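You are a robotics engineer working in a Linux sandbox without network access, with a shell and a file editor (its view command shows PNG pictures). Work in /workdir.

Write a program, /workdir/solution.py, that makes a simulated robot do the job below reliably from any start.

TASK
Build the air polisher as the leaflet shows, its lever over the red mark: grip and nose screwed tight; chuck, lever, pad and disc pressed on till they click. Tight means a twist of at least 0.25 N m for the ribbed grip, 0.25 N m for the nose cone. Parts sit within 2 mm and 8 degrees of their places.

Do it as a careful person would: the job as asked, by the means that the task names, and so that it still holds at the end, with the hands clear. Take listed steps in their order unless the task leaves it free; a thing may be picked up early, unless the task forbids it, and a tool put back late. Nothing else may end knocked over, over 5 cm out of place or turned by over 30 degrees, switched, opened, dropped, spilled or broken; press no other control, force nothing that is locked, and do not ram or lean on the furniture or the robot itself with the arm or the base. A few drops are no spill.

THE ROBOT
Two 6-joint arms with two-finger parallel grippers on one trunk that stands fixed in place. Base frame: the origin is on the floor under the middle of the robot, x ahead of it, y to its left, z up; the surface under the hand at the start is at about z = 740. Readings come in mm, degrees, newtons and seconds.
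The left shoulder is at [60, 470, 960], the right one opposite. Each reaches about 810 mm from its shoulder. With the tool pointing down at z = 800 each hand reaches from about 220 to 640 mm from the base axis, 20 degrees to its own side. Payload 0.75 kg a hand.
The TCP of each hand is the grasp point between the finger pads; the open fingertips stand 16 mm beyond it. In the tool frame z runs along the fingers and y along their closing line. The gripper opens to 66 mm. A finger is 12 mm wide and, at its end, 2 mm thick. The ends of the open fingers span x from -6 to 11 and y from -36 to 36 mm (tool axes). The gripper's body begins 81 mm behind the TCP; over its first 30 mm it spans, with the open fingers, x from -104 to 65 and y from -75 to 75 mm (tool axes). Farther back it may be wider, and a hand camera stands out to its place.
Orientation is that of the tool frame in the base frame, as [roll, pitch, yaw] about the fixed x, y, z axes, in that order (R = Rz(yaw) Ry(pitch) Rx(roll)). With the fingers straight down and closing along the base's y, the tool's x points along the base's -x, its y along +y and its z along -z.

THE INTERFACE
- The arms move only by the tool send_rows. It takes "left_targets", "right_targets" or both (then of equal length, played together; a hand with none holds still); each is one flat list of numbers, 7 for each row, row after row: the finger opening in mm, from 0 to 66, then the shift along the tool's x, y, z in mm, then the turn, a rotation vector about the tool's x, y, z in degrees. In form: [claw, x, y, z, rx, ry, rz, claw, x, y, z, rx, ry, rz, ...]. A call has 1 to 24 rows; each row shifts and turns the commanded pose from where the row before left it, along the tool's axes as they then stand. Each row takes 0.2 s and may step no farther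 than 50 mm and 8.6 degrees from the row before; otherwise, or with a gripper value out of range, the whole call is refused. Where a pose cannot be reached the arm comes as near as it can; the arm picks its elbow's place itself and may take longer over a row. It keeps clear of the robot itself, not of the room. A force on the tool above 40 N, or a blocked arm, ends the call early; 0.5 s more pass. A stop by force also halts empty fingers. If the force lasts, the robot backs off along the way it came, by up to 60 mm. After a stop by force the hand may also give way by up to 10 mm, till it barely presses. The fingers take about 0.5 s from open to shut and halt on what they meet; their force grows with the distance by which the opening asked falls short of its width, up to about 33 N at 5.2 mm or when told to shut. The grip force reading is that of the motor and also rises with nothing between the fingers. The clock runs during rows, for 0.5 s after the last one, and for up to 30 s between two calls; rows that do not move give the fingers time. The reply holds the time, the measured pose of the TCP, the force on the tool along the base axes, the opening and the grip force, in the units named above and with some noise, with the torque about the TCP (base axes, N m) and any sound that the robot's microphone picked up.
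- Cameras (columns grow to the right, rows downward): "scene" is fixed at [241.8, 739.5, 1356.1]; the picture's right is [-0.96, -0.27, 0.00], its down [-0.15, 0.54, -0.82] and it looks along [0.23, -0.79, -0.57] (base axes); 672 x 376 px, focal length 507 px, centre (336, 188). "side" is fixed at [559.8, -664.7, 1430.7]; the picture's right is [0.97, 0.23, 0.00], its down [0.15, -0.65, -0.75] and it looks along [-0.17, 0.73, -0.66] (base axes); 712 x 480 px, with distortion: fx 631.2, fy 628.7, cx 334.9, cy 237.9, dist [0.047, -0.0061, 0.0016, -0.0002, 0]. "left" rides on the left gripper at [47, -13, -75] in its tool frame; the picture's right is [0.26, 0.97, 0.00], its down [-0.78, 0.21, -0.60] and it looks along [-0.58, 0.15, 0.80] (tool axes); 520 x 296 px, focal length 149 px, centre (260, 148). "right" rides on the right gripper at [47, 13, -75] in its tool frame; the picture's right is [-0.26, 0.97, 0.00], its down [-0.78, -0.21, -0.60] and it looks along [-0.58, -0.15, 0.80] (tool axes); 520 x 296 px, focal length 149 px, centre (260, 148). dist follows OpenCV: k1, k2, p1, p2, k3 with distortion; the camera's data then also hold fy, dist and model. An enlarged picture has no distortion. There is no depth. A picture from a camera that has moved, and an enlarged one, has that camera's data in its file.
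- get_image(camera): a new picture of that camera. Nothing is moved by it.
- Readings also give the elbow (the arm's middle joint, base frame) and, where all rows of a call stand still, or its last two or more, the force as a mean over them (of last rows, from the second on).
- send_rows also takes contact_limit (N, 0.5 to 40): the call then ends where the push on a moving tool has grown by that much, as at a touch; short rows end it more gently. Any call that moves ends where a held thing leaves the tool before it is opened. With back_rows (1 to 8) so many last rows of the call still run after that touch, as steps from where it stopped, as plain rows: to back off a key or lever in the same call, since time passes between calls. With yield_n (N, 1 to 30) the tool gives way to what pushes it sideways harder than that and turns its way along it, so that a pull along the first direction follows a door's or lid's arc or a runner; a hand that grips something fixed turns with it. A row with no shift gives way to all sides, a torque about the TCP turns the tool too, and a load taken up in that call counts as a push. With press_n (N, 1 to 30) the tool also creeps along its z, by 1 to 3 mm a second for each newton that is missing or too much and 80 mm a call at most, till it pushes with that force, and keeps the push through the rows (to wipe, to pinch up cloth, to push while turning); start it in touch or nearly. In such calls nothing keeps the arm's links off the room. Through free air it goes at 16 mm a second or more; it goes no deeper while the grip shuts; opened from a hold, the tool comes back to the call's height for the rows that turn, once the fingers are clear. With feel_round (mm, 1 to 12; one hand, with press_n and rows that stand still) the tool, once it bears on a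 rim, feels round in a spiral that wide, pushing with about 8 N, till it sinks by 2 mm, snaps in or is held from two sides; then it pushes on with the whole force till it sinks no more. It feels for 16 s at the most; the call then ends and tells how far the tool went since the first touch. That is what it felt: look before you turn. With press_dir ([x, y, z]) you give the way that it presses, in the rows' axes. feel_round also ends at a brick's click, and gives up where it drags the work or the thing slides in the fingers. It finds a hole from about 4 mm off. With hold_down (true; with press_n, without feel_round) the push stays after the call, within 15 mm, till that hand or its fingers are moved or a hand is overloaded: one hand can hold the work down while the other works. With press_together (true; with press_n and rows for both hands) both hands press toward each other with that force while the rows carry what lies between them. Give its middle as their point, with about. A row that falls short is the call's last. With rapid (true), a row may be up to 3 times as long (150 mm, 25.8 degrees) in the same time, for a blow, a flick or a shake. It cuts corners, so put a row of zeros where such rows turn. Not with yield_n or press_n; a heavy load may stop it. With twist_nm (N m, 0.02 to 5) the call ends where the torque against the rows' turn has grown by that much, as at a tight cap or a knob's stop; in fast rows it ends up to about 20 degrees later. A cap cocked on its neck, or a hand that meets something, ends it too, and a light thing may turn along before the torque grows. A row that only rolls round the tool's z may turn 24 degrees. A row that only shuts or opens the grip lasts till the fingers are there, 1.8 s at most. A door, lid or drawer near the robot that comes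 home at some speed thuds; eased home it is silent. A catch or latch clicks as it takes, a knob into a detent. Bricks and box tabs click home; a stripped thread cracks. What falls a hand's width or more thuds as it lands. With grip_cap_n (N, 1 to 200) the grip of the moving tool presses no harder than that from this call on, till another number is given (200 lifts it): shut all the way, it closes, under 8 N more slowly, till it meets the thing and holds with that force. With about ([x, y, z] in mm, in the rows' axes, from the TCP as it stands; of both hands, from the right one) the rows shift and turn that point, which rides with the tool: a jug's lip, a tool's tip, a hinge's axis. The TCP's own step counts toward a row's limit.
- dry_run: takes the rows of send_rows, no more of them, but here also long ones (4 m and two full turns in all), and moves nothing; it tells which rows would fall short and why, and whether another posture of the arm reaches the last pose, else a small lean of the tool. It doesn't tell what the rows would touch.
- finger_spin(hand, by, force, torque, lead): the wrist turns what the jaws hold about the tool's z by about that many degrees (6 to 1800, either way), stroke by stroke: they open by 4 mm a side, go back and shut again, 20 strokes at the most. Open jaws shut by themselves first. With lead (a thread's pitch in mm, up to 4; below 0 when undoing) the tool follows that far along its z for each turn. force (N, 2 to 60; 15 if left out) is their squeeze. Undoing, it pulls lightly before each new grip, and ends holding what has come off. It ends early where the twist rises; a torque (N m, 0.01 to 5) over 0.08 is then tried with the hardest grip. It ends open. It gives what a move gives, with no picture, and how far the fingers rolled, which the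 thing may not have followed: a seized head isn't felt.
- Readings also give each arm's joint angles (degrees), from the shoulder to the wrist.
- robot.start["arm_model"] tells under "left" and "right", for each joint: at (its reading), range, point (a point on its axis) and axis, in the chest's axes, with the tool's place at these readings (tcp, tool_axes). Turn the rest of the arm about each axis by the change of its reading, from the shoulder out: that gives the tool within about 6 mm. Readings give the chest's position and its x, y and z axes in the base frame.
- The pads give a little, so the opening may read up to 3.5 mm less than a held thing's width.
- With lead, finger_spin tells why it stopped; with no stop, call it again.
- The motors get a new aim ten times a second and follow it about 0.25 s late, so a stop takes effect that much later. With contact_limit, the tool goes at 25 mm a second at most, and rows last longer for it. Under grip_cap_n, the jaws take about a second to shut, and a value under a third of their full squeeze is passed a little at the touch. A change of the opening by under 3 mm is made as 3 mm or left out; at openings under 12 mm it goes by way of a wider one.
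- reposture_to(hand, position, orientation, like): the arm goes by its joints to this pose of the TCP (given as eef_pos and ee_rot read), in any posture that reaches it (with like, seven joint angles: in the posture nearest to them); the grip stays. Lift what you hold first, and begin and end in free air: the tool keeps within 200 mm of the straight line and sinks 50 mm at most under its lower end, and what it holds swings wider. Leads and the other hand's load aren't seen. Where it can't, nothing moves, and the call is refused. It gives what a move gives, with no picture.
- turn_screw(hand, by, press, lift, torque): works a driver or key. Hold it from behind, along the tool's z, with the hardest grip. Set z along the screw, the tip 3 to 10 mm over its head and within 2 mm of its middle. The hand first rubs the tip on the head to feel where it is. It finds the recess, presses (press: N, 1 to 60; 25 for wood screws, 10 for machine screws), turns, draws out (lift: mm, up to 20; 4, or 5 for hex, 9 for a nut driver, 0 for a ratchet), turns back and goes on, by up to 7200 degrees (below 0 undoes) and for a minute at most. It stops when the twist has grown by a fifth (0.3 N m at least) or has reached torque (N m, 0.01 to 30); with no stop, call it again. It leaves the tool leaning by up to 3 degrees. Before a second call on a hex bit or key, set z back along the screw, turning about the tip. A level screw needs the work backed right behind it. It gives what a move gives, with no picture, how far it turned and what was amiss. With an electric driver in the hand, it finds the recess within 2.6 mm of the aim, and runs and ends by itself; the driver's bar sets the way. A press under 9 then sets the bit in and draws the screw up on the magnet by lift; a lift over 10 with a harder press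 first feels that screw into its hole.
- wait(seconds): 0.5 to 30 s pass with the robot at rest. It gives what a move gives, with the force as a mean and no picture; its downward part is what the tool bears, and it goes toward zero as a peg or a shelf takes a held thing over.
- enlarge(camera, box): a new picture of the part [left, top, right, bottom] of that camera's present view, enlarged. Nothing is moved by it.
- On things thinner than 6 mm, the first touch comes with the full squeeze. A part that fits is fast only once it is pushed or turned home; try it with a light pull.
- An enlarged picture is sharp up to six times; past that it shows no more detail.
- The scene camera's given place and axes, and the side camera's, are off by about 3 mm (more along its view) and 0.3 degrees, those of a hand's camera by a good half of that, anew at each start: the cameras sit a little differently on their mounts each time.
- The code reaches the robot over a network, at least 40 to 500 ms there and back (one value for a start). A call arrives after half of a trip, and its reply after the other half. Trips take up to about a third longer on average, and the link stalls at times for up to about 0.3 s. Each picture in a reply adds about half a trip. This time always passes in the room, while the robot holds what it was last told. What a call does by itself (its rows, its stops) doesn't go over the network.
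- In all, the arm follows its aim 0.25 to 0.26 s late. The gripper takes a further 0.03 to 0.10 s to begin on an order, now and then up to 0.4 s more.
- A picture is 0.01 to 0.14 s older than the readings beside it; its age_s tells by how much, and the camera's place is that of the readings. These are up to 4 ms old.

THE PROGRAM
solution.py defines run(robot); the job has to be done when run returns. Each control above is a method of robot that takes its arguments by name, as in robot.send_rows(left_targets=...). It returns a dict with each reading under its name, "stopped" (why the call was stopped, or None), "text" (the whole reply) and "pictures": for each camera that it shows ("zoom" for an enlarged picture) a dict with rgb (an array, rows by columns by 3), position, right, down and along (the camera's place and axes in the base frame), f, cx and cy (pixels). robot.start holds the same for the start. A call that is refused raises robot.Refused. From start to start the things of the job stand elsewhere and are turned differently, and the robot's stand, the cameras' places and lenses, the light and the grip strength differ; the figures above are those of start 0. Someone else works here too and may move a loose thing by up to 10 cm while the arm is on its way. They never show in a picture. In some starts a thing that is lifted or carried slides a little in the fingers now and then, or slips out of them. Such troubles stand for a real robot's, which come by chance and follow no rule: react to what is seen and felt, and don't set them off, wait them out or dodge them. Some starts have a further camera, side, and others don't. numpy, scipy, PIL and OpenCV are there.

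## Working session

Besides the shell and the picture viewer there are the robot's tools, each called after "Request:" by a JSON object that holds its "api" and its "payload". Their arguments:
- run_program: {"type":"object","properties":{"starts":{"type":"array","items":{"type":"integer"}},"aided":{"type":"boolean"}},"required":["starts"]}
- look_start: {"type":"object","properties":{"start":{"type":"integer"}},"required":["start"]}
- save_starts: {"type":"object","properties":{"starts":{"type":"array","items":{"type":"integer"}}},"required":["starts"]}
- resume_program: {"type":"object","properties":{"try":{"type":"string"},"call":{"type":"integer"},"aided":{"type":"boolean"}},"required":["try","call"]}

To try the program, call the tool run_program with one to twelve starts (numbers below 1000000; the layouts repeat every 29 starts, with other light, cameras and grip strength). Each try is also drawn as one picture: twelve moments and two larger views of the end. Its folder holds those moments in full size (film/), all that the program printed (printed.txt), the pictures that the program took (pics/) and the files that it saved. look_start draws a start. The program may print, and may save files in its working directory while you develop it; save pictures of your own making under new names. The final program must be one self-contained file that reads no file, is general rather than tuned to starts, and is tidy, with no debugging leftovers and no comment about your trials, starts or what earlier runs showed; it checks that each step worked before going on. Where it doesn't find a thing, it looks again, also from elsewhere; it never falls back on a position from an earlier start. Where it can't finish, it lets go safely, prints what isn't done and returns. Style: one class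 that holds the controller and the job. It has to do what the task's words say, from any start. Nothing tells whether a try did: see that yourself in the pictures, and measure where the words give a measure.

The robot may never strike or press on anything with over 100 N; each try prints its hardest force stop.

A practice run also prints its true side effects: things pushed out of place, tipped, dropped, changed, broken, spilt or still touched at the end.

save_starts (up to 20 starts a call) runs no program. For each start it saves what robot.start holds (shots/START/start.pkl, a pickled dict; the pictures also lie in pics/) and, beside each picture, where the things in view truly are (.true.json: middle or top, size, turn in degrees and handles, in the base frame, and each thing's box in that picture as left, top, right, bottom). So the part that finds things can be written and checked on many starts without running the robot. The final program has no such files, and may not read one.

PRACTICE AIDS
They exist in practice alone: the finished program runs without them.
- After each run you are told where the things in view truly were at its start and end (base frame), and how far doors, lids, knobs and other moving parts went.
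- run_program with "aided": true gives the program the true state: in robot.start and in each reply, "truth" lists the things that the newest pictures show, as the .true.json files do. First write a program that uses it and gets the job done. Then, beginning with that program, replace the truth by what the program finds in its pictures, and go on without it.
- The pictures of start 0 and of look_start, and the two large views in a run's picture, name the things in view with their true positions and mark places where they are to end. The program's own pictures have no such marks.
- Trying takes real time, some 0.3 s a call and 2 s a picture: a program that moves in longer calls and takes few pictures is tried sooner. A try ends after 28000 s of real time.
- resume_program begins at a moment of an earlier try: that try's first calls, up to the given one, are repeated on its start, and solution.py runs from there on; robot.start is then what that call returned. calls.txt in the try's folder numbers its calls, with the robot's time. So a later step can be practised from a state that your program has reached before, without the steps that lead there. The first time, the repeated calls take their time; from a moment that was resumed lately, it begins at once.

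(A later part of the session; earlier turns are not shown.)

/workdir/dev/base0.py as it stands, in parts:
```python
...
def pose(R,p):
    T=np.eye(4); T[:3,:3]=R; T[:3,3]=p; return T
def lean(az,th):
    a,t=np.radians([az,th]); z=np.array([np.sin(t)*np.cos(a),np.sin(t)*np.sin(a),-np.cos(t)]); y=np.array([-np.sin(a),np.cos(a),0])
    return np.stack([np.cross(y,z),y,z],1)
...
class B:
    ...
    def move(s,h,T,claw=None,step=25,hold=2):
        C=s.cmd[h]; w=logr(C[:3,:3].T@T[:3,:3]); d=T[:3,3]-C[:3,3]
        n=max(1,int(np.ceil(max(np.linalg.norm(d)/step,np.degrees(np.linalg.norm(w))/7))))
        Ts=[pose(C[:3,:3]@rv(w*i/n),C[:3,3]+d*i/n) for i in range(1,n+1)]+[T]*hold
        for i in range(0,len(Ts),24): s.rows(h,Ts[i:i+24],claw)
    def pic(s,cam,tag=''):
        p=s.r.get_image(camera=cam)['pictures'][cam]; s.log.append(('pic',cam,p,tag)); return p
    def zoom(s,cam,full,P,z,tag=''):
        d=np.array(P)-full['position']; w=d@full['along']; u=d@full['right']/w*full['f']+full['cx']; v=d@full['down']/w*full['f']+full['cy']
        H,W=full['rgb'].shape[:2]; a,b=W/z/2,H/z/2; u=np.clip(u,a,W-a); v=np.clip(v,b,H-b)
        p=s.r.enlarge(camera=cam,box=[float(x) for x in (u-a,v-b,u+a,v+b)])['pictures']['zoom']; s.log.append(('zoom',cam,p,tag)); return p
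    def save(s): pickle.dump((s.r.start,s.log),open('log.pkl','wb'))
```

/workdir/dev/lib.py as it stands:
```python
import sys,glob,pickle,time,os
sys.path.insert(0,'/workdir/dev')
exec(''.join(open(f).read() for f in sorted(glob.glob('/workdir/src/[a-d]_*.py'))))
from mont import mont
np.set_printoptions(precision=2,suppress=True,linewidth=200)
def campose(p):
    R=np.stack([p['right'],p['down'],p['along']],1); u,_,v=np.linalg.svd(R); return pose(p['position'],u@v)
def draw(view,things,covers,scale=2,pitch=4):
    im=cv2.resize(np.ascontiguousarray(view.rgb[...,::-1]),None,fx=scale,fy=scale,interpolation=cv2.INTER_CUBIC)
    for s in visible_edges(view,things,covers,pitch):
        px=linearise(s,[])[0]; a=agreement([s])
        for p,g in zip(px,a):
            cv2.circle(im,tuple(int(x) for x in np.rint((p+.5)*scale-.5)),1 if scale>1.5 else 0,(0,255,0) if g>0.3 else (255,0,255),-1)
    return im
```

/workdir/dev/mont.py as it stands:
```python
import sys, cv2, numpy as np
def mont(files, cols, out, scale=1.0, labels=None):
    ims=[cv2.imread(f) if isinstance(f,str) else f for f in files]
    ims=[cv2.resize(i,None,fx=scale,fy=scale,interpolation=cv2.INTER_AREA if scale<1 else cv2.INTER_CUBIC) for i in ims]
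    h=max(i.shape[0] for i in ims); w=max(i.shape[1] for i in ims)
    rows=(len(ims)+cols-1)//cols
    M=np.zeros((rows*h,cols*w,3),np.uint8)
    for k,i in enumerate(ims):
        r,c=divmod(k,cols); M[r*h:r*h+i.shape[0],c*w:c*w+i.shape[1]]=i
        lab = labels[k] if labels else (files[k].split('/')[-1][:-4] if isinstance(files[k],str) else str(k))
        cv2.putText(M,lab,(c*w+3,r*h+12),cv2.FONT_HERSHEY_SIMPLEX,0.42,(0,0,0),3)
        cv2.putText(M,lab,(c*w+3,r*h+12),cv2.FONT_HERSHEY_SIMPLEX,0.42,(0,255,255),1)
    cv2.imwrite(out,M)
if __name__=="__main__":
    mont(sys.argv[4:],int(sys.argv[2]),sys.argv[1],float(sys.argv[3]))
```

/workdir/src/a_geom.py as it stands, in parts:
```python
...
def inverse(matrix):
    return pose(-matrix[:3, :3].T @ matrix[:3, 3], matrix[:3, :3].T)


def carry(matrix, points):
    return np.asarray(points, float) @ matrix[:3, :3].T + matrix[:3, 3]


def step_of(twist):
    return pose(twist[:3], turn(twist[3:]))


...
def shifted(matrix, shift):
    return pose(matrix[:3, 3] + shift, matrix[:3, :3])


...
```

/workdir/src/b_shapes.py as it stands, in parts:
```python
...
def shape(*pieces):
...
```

View /workdir/dev/m1.png

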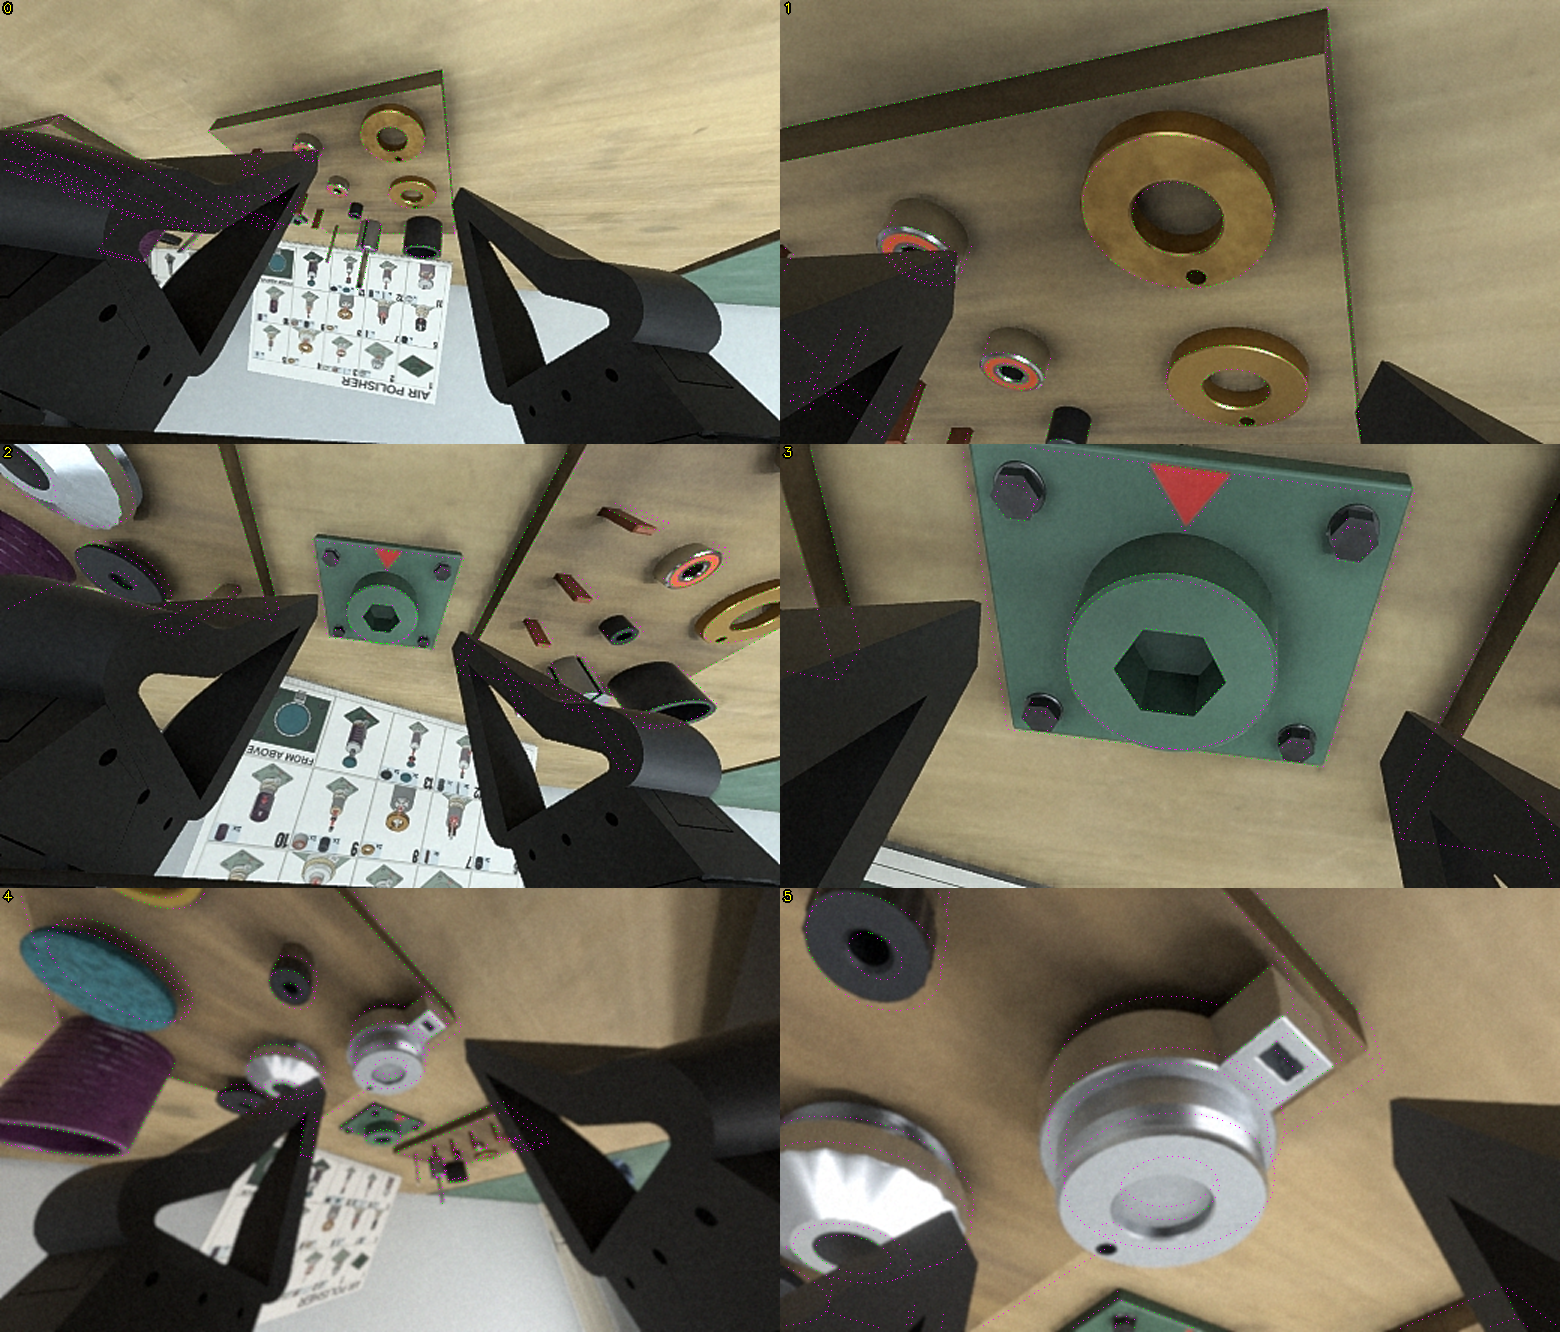

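```bash
cd /workdir; cat > dev/prof.py <<'EOF'
# rectify pictures onto the vertical plane through a part's axis that faces the camera, with a grid, and print circle (r,z) from near/far points
from lib import *
st,log=pickle.load(open('../runs/005_start0/log.pkl','rb'))
Z={(l[1],l[3]):l[2] for l in log if l[0]=='zoom' and l[1] in('scene','side')}
def ray(cam,n,u,v,cell):
    p=Z[cam,n]; h,w=p['rgb'].shape[:2]; r,c=divmod(cell,5)
    u=u-380*c+w//2-190+.5; v=v-370*r+h//2-185+.5
    return p['position'],p['along']+p['right']*(u-p['cx'])/p['f']+p['down']*(v-p['cy'])/p['f']
def at(k,z,uv):
    o,d=ray(k[0],k[1],*uv,k[2]); return o+d*(z-o[2])/d[2]
def near(k,c,r,uv):
    o,d=ray(k[0],k[1],*uv,k[2]); q=o[:2]-c[:2]; a=d[:2]@d[:2]; b=q@d[:2]; t=(-b-np.sqrt(b*b-a*(q@q-r*r)))/a; return round((o+d*t)[2]-756,1)
k=('side','tail',8); c=(at(k,798,(1238,510))+at(k,798,(1448,508)))/2; print(c,np.linalg.norm(at(k,798,(1238,510))-c))
print('thread top',near(k,c,23.8,(1343,584)),'thread end',near(k,c,23.8,(1345,611)),'shoulder inner',near(k,c,23.8,(1347,636)),'shoulder',near(k,c,28,(1347,648)),'bottom',near(k,c,28,(1348,692)))
for z in (772,774,776,778): print(z-756,[ (at(k,z,uv)-c)[:2] for uv in ((1159,542),(1189,489),(1182,532),(1199,502),(1220,506),(1204,537))])
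print('hole',at(k,798,(1424,525))-c)
k=('side','nose',9); c=(at(k,786,(1632,520))+at(k,786,(1762,520)))/2; print(c)
print('nose knurl top',near(k,c,28.3,(1697,655)),'bottom',near(k,c,28.3,(1697,678)),'thread bottom',near(k,c,24.5,(1697,696)),near(k,c,22,(1697,696)))
print((at(k,774,(1568,552))-at(k,774,(1829,552))))
EOF
cd dev; python3 prof.py; cat > e2.py <<'EOF'
def run(robot):
    b=B(robot)
    P=dict(tail=(348,-118,780),nose=(422,-163,772),chuck=(340,-190,770),disc=(402,-254,762),pad=(485,-176,765),lever=(492,-116,790),grip=(480,-263,794),ring=(328,-257,760))
    b.move('left',pose(lean(-30,10),[300,330,1000]))
    b.move('right',pose(lean(30,10),[300,-330,1000]))
    for az,q in ((30,(262,-205,790)),(70,(330,-345,790)),(60,(380,-350,790)),(0,(262,-150,790))):
        c=b.cmd['right'].copy(); c[2,3]=900; b.move('right',c,hold=0)
        b.move('right',pose(lean(az,35),(q[0],q[1],900)),hold=0)
        b.move('right',pose(lean(az,35),q),hold=6)
        f=b.pic('right')
        for n,p in P.items(): b.zoom('right',f,p,5,n)
    c=b.cmd['right'].copy(); c[2,3]=900; b.move('right',c,hold=0)
    # each hand looks at its own and at the other's fingers
    b.move('right',pose(lean(47,30),(340,-150,960)),hold=0)
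    for az,q in ((-47,(430,0,950)),(-5,(420,10,950))):
        b.move('left',pose(lean(az,30),q),hold=6)
        for w in (66,40,20,0):
            b.move('left',b.cmd['left'],claw=w,hold=5)
            for cam in ('left','right'):
                f=b.pic(cam,'fingers%d'%w); b.zoom(cam,f,np.array(q)+(0,0,10 if cam=='right' else 0),3,'fingers%d'%w)
            for cam in ('scene','side'):
                f=b.pic(cam,'fingers%d'%w); b.zoom(cam,f,np.array(q)+(-20,20,50),3,'fingers%d'%w)
    b.save()
EOF
cat base0.py e2.py > ../solution.py
```

```text
[ 346.12 -119.46  798.  ] 23.63831907056796
thread top 43.6 thread end 34.6 shoulder inner 26.2 shoulder 27.0 bottom 11.9
16 [array([-47.34,   2.73]), array([-46.05,  20.2 ]), array([-43.16,   6.91]), array([-42.4,  16.8]), array([-37.19,  16.72]), array([-37.66,   6.6 ])]
18 [array([-46.55,   1.07]), array([-45.26,  18.48]), array([-42.38,   5.23]), array([-41.62,  15.09]), array([-36.42,  15.01]), array([-36.9 ,   4.92])]
20 [array([-45.76,  -0.6 ]), array([-44.48,  16.76]), array([-41.6 ,   3.56]), array([-40.85,  13.38]), array([-35.66,  13.31]), array([-36.13,   3.25])]
22 [array([-44.96,  -2.26]), array([-43.69,  15.05]), array([-40.82,   1.88]), array([-40.07,  11.68]), array([-34.9,  11.6]), array([-35.37,   1.57])]
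hole [19.14 -0.48  0.  ]
[ 419.46 -163.1   786.  ]
nose knurl top 20.3 bottom 12.3 thread bottom 0.8 -2.6
[-55.27 -12.97   0.  ]
```

Request:
{"api": "run_program", "payload": {"starts": [0], "aided": true}}

```text
start 0: the program ran to its end; ended at 67 s after 126 calls; force stops 0; side effects: none; picture: runs/006_start0/film.png
truly, at the start (base frame, mm): tail head middle [341.0, -118.0, 771.0], turned -94.0 degrees; exhaust ring middle [328.0, -257.0, 760.0], turned -94.0 degrees; locating pin middle [533.0, 113.0, 779.0], turned -92.0 degrees; ball bearing middle [381.0, 175.0, 762.0], turned -92.0 degrees; end plate middle [385.0, 249.0, 760.0], turned -92.0 degrees; ball bearing middle [434.0, 174.0, 762.0], turned -92.0 degrees; end plate middle [459.0, 247.0, 760.0], turned -92.0 degrees; motor cylinder middle [535.0, 245.0, 776.0], turned -92.0 degrees; rotor middle [530.0, 171.0, 796.0], turned -92.0 degrees; vane middle [379.0, 117.0, 765.0], turned -92.0 degrees; vane middle [415.0, 116.0, 765.0], turned -92.0 degrees; vane middle [451.0, 115.0, 765.0], turned -92.0 degrees; vane middle [487.0, 114.0, 765.0], turned -92.0 degrees; shaft spacer middle [480.0, 172.0, 764.0], turned -92.0 degrees; ribbed grip middle [480.0, -263.0, 794.0], turned -94.0 degrees; nose cone middle [422.0, -163.0, 771.0], turned -94.0 degrees
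truly, at the end (base frame, mm): tail head middle [341.0, -118.0, 771.0], turned -94.0 degrees; exhaust ring middle [328.0, -257.0, 760.0], turned -94.0 degrees; locating pin middle [533.0, 113.0, 779.0], turned -92.0 degrees; ball bearing middle [381.0, 175.0, 762.0], turned -92.0 degrees; end plate middle [385.0, 249.0, 760.0], turned -92.0 degrees; ball bearing middle [434.0, 174.0, 762.0], turned -92.0 degrees; end plate middle [459.0, 247.0, 760.0], turned -92.0 degrees; motor cylinder middle [535.0, 245.0, 776.0], turned -92.0 degrees; rotor middle [530.0, 171.0, 796.0], turned -92.0 degrees; vane middle [379.0, 117.0, 765.0], turned -92.0 degrees; vane middle [415.0, 116.0, 765.0], turned -92.0 degrees; vane middle [451.0, 115.0, 765.0], turned -92.0 degrees; vane middle [487.0, 114.0, 765.0], turned -92.0 degrees; shaft spacer middle [480.0, 172.0, 764.0], turned -92.0 degrees; ribbed grip middle [480.0, -263.0, 794.0], turned -94.0 degrees; nose cone middle [422.0, -163.0, 771.0], turned -94.0 degrees
```

```bash
cd /workdir/dev; cat > v1.py <<'EOF'
from lib import *
st,log=pickle.load(open('../runs/006_start0/log.pkl','rb'))
Z=[l for l in log if l[0]=='zoom']
A=[l for l in Z if not l[3].startswith('fing')]
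sel=[A[i] for i in (0,2,3,7,9,10,11,12,13,20,22,24)]
mont([l[2]['rgb'][::-1,::-1,::-1] for l in sel],4,'m1.png',0.9,[l[3] for l in sel])
F=[l for l in Z if l[3].startswith('fing')]
sel=[F[i] for i in (0,12,1,13,17,29,2,14,3,15,19,31)]
mont([cv2.resize(255*(l[2]['rgb'][...,::-1]/255.)**0.6,(520,int(520*l[2]['rgb'].shape[0]/l[2]['rgb'].shape[1]))).astype('u1') for l in sel],4,'m2.png',0.9,[l[1]+l[3] for l in sel])
for l in log:
    if l[0]=='move' and l[1]=='left': print(l[3]['left_eef_pos'],l[3]['left_grip_width'],l[3]['left_gripper_force'])
EOF
python3 v1.py
```

```text
[299.8, 329.0, 997.9] 66.0 0.0
[430.1, 1.3, 953.8] 66.0 0.0
[430.1, 1.0, 953.9] 66.0 0.1
[430.1, 0.7, 953.6] 40.0 0.0
[430.1, 0.4, 953.4] 20.0 0.1
[430.3, 0.6, 953.1] 0.0 26.2
[420.1, 10.7, 953.3] 0.0 26.0
[420.2, 10.5, 953.7] 66.0 0.1
[420.2, 10.6, 953.5] 39.8 0.0
[420.3, 10.5, 953.6] 20.0 0.0
[420.3, 10.6, 953.5] 0.0 25.8
```

View /workdir/dev/m1.png

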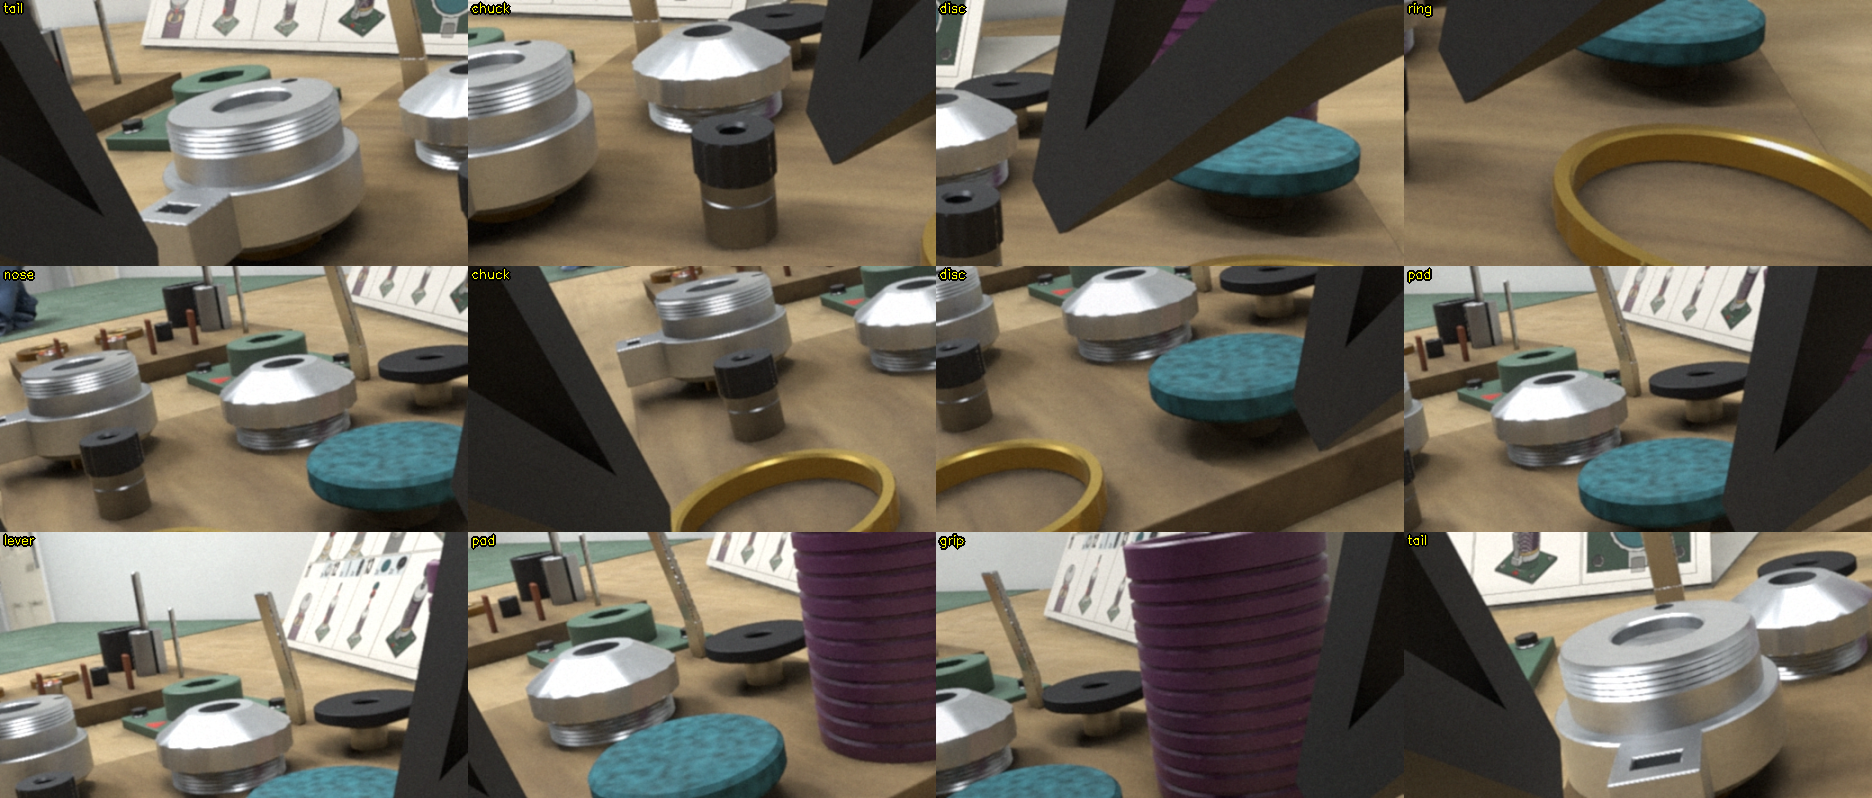

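View /workdir/dev/m2.png

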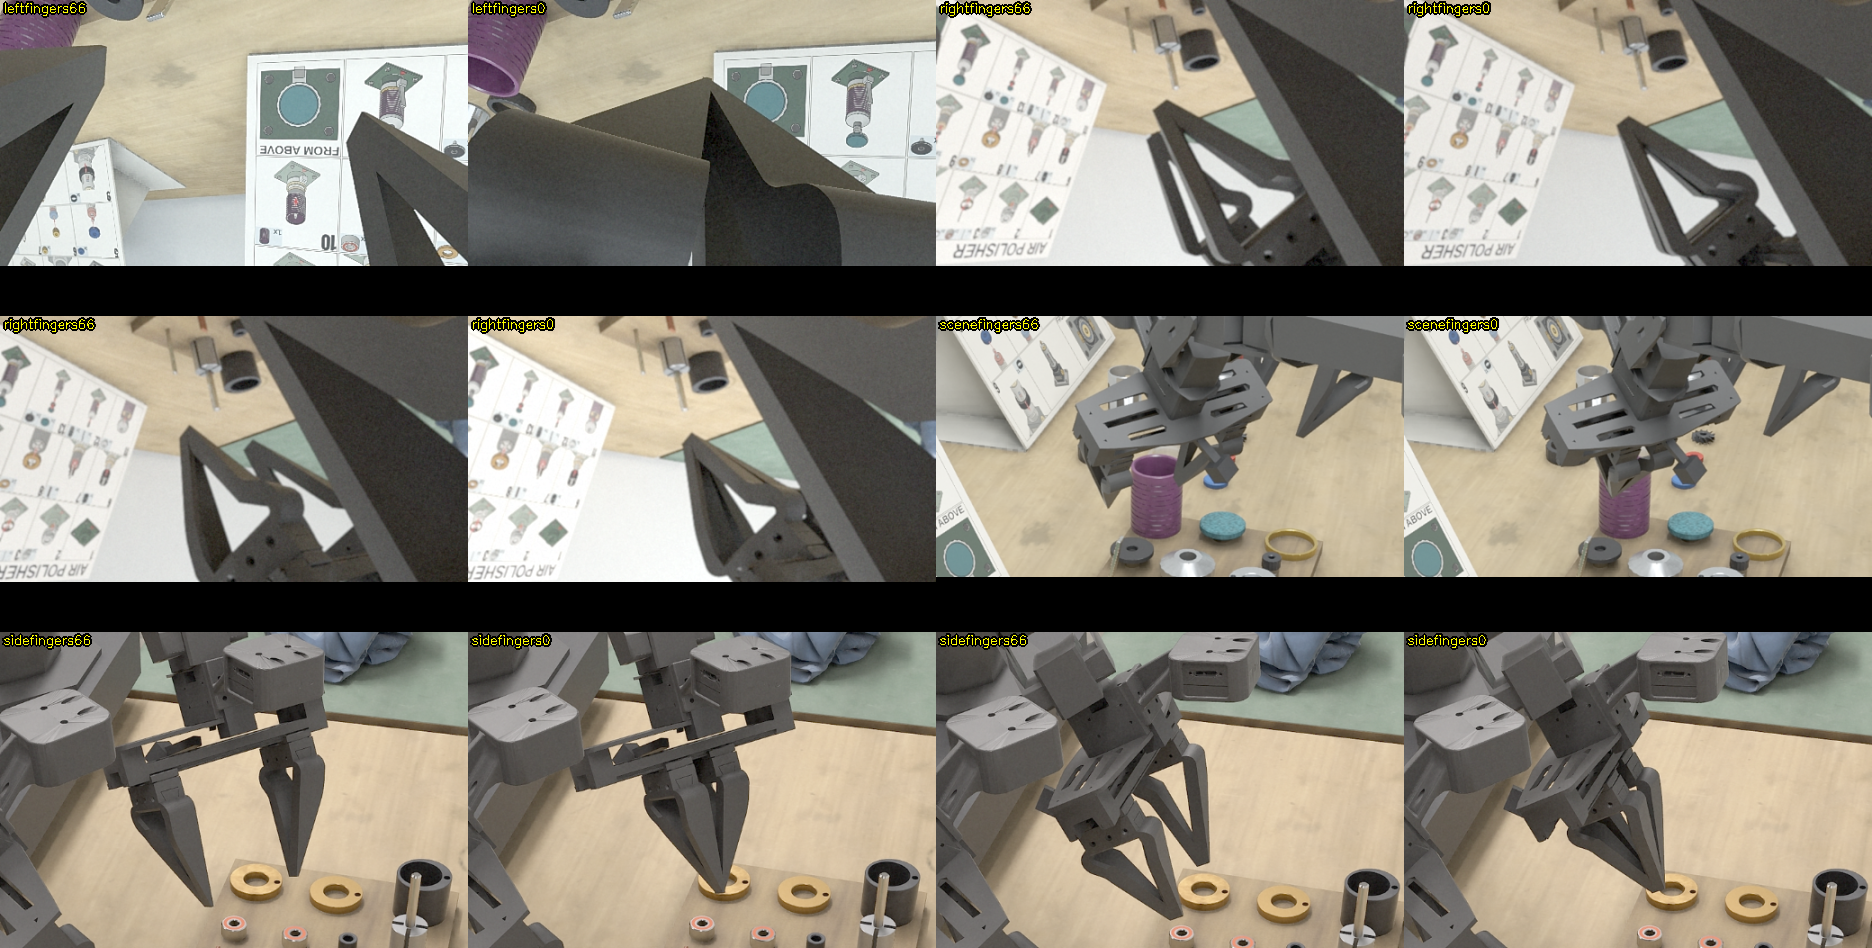

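```bash
cd /workdir/dev; cat > v1.py <<'EOF'
from lib import *
st,log=pickle.load(open('../runs/006_start0/log.pkl','rb'))
F=[l for l in log if l[0]=='pic' and l[1]=='left' and l[3].startswith('fing')]
Z=[l for l in log if l[0]=='zoom' and l[1]=='left' and l[3].startswith('fing')]
g=lambda im:np.clip(255*(im[...,::-1]/255.*1.5)**0.6,0,255).astype('u1')
mont([g(F[i][2]['rgb']) for i in (4,5)]+[g(Z[i][2]['rgb']) for i in (4,5,6,7)],2,'m1.png',1.8,['']*6)
for i in (4,5,6,7): print({k:Z[i][2][k] for k in ('f','cx','cy')})
EOF
python3 v1.py
```

```text
{'f': 446.2, 'cx': 261.3, 'cy': 196.1}
{'f': 446.2, 'cx': 262.1, 'cy': 195.2}
{'f': 446.2, 'cx': 261.3, 'cy': 196.1}
{'f': 446.2, 'cx': 261.9, 'cy': 195.8}
```

View /workdir/dev/m1.png

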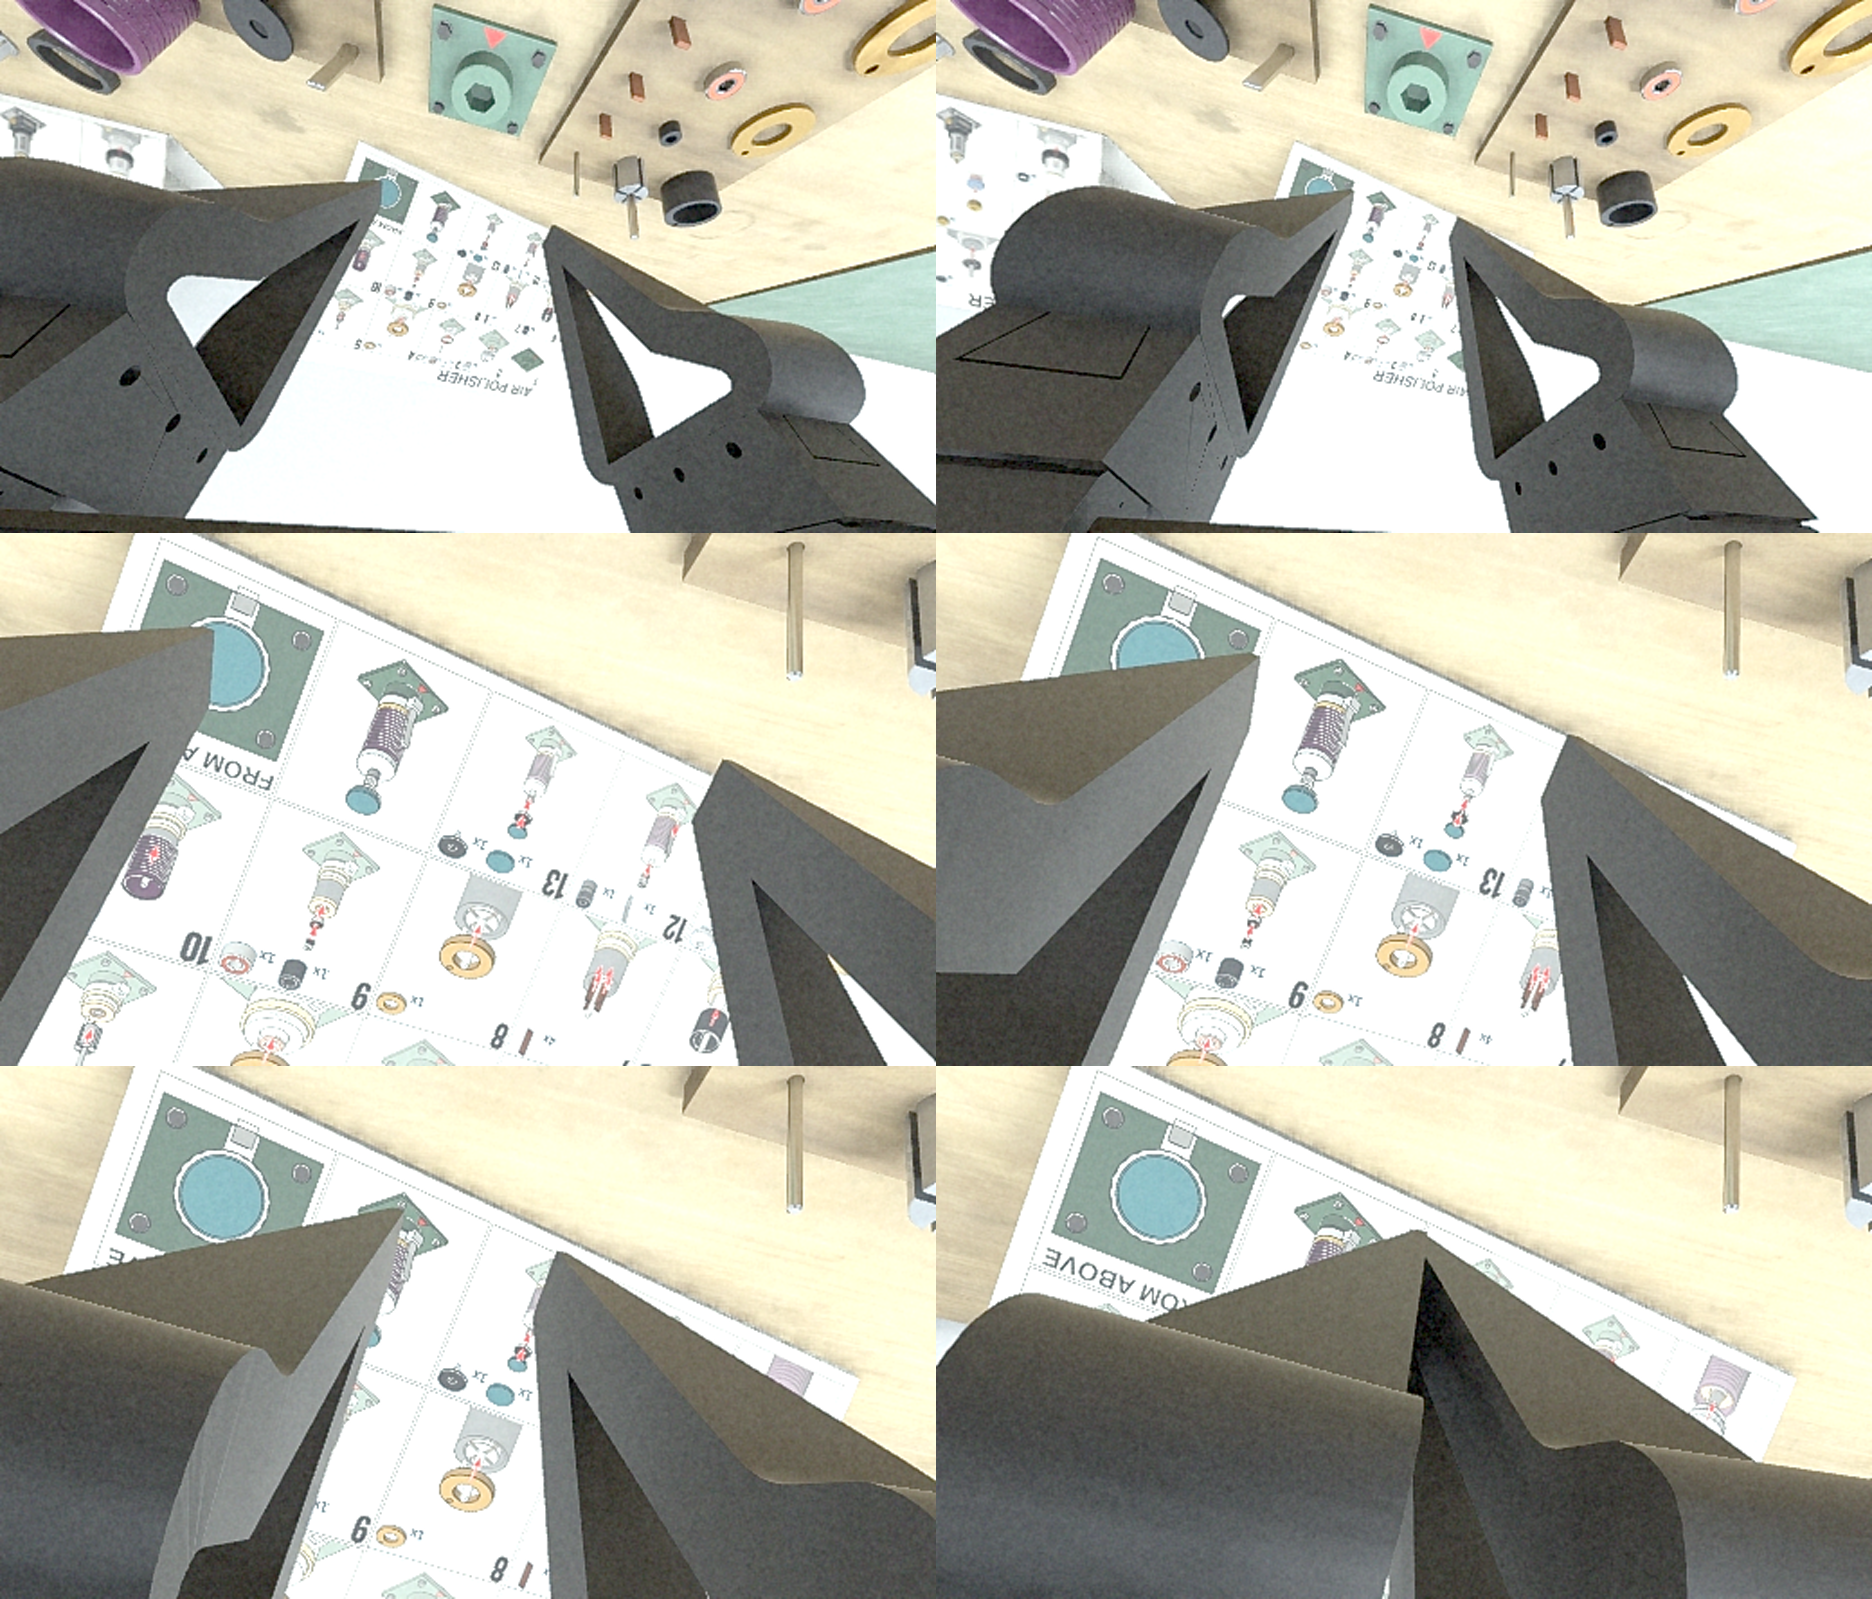

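```bash
cd /workdir/dev; cat > fing.py <<'EOF'
from lib import *
from scipy.optimize import least_squares
st,log=pickle.load(open('../runs/006_start0/log.pkl','rb'))
def rd(r,h): return pose(r[h+'_eef_pos'],Rotation.from_euler('xyz',r[h+'_ee_rot'],degrees=True).as_matrix())
M=inverse(rd(st,'left'))@campose(st['pictures']['left']); print(M)
Z=[l[2] for l in log if l[0]=='zoom' and l[1]=='left' and l[3].startswith('fing')][4:]
Fu=st['pictures']['left']
V={'z66':(Z[0],66,0,1),'z40':(Z[1],39.8,1,1),'z20':(Z[2],20,0,2),'z0':(Z[3],0,1,2),'f66':(Fu,66,0,0),'f40':(Fu,39.8,1,0)}
O=dict(A=[('z66',-1,212,628),('z66',1,724,759),('z40',-1,1259,655),('z40',1,1570,735),('z20',-1,405,1209),('z20',1,562,1251),('z0',1,1423,1230)],
B=[('z66',-1,210,705),('z66',1,693,822),('z40',-1,1249,727),('z40',1,1542,800),('z20',1,535,1318)],
apex=[('z66',-1,149,741),('z66',1,752,879),('z40',-1,1211,768),('z40',1,1587,854),('z20',-1,363,1323),('z20',1,569,1369)],
K=[('z40',-1,1052,805),('z20',1,775,1482),('z0',1,1548,1447),('z20',-1,289,1374)],
W1=[('f66',-1,242,426),('f66',1,609,463),('f40',-1,1246,433),('f40',1,1495,459)],
H1=[('f66',-1,130,376),('f66',1,733,450),('f40',1,1599,441),('f40',-1,1195,391)],
bot=[('f66',-1,236,451),('f66',1,603,484),('f40',1,1490,480),('f40',-1,1243,457)],
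kn=[('f66',-1,126,290),('f66',1,770,370),('f40',1,1633,360),('f40',-1,1200,315)],
kno=[('f66',1,864,395),('f40',1,1738,378),('f40',-1,992,272)],
kntop=[('f66',1,780,318),('f40',1,1660,310),('f40',-1,1090,187),('f66',-1,30,158)],
)
names=list(O)
def res(x):
    r=[]; C=M@step_of([0,x[-1],0,0,0,0]); C=shifted(M,(0,x[-1],0))
    for i,n in enumerate(names):
        for v,s,u,w in O[n]:
            p,op,c,rr=V[v]; P=np.array([x[3*i],s*(x[3*i+1]+op/2),x[3*i+2]]); q=carry(inverse(C),P)
            r+=list((q[:2]/q[2]*p['f']+(p['cx'],p['cy'])-((u-936*c+.5)/1.8,(w-533*rr+.5)/1.8))*(1 if i<3 else .3))
    return r
s=least_squares(res,[0,0,-10]*len(names)+[0.]); print(np.std(s.fun))
for i,n in enumerate(names): print(n,s.x[3*i:3*i+3])
print(s.x[-1])
EOF
python3 fing.py
```

```text
[[  0.26  -0.78  -0.58  47.75]
 [  0.97   0.21   0.15 -12.22]
 [ -0.    -0.6    0.8  -76.4 ]
 [  0.     0.     0.     1.  ]]
0.878619012461993
A [ 8.38  0.27 18.28]
B [-1.67  0.09 18.26]
apex [1.67 2.02 1.05]
K [ 19.55   5.5  -36.93]
W1 [-17.98   7.54 -53.07]
H1 [ 11.37   8.28 -59.75]
bot [-22.04   7.35 -56.02]
kn [ 21.9    8.29 -55.11]
kno [ 22.4   27.43 -54.82]
kntop [ 20.55  37.35 -34.75]
0.14706602598465177
```

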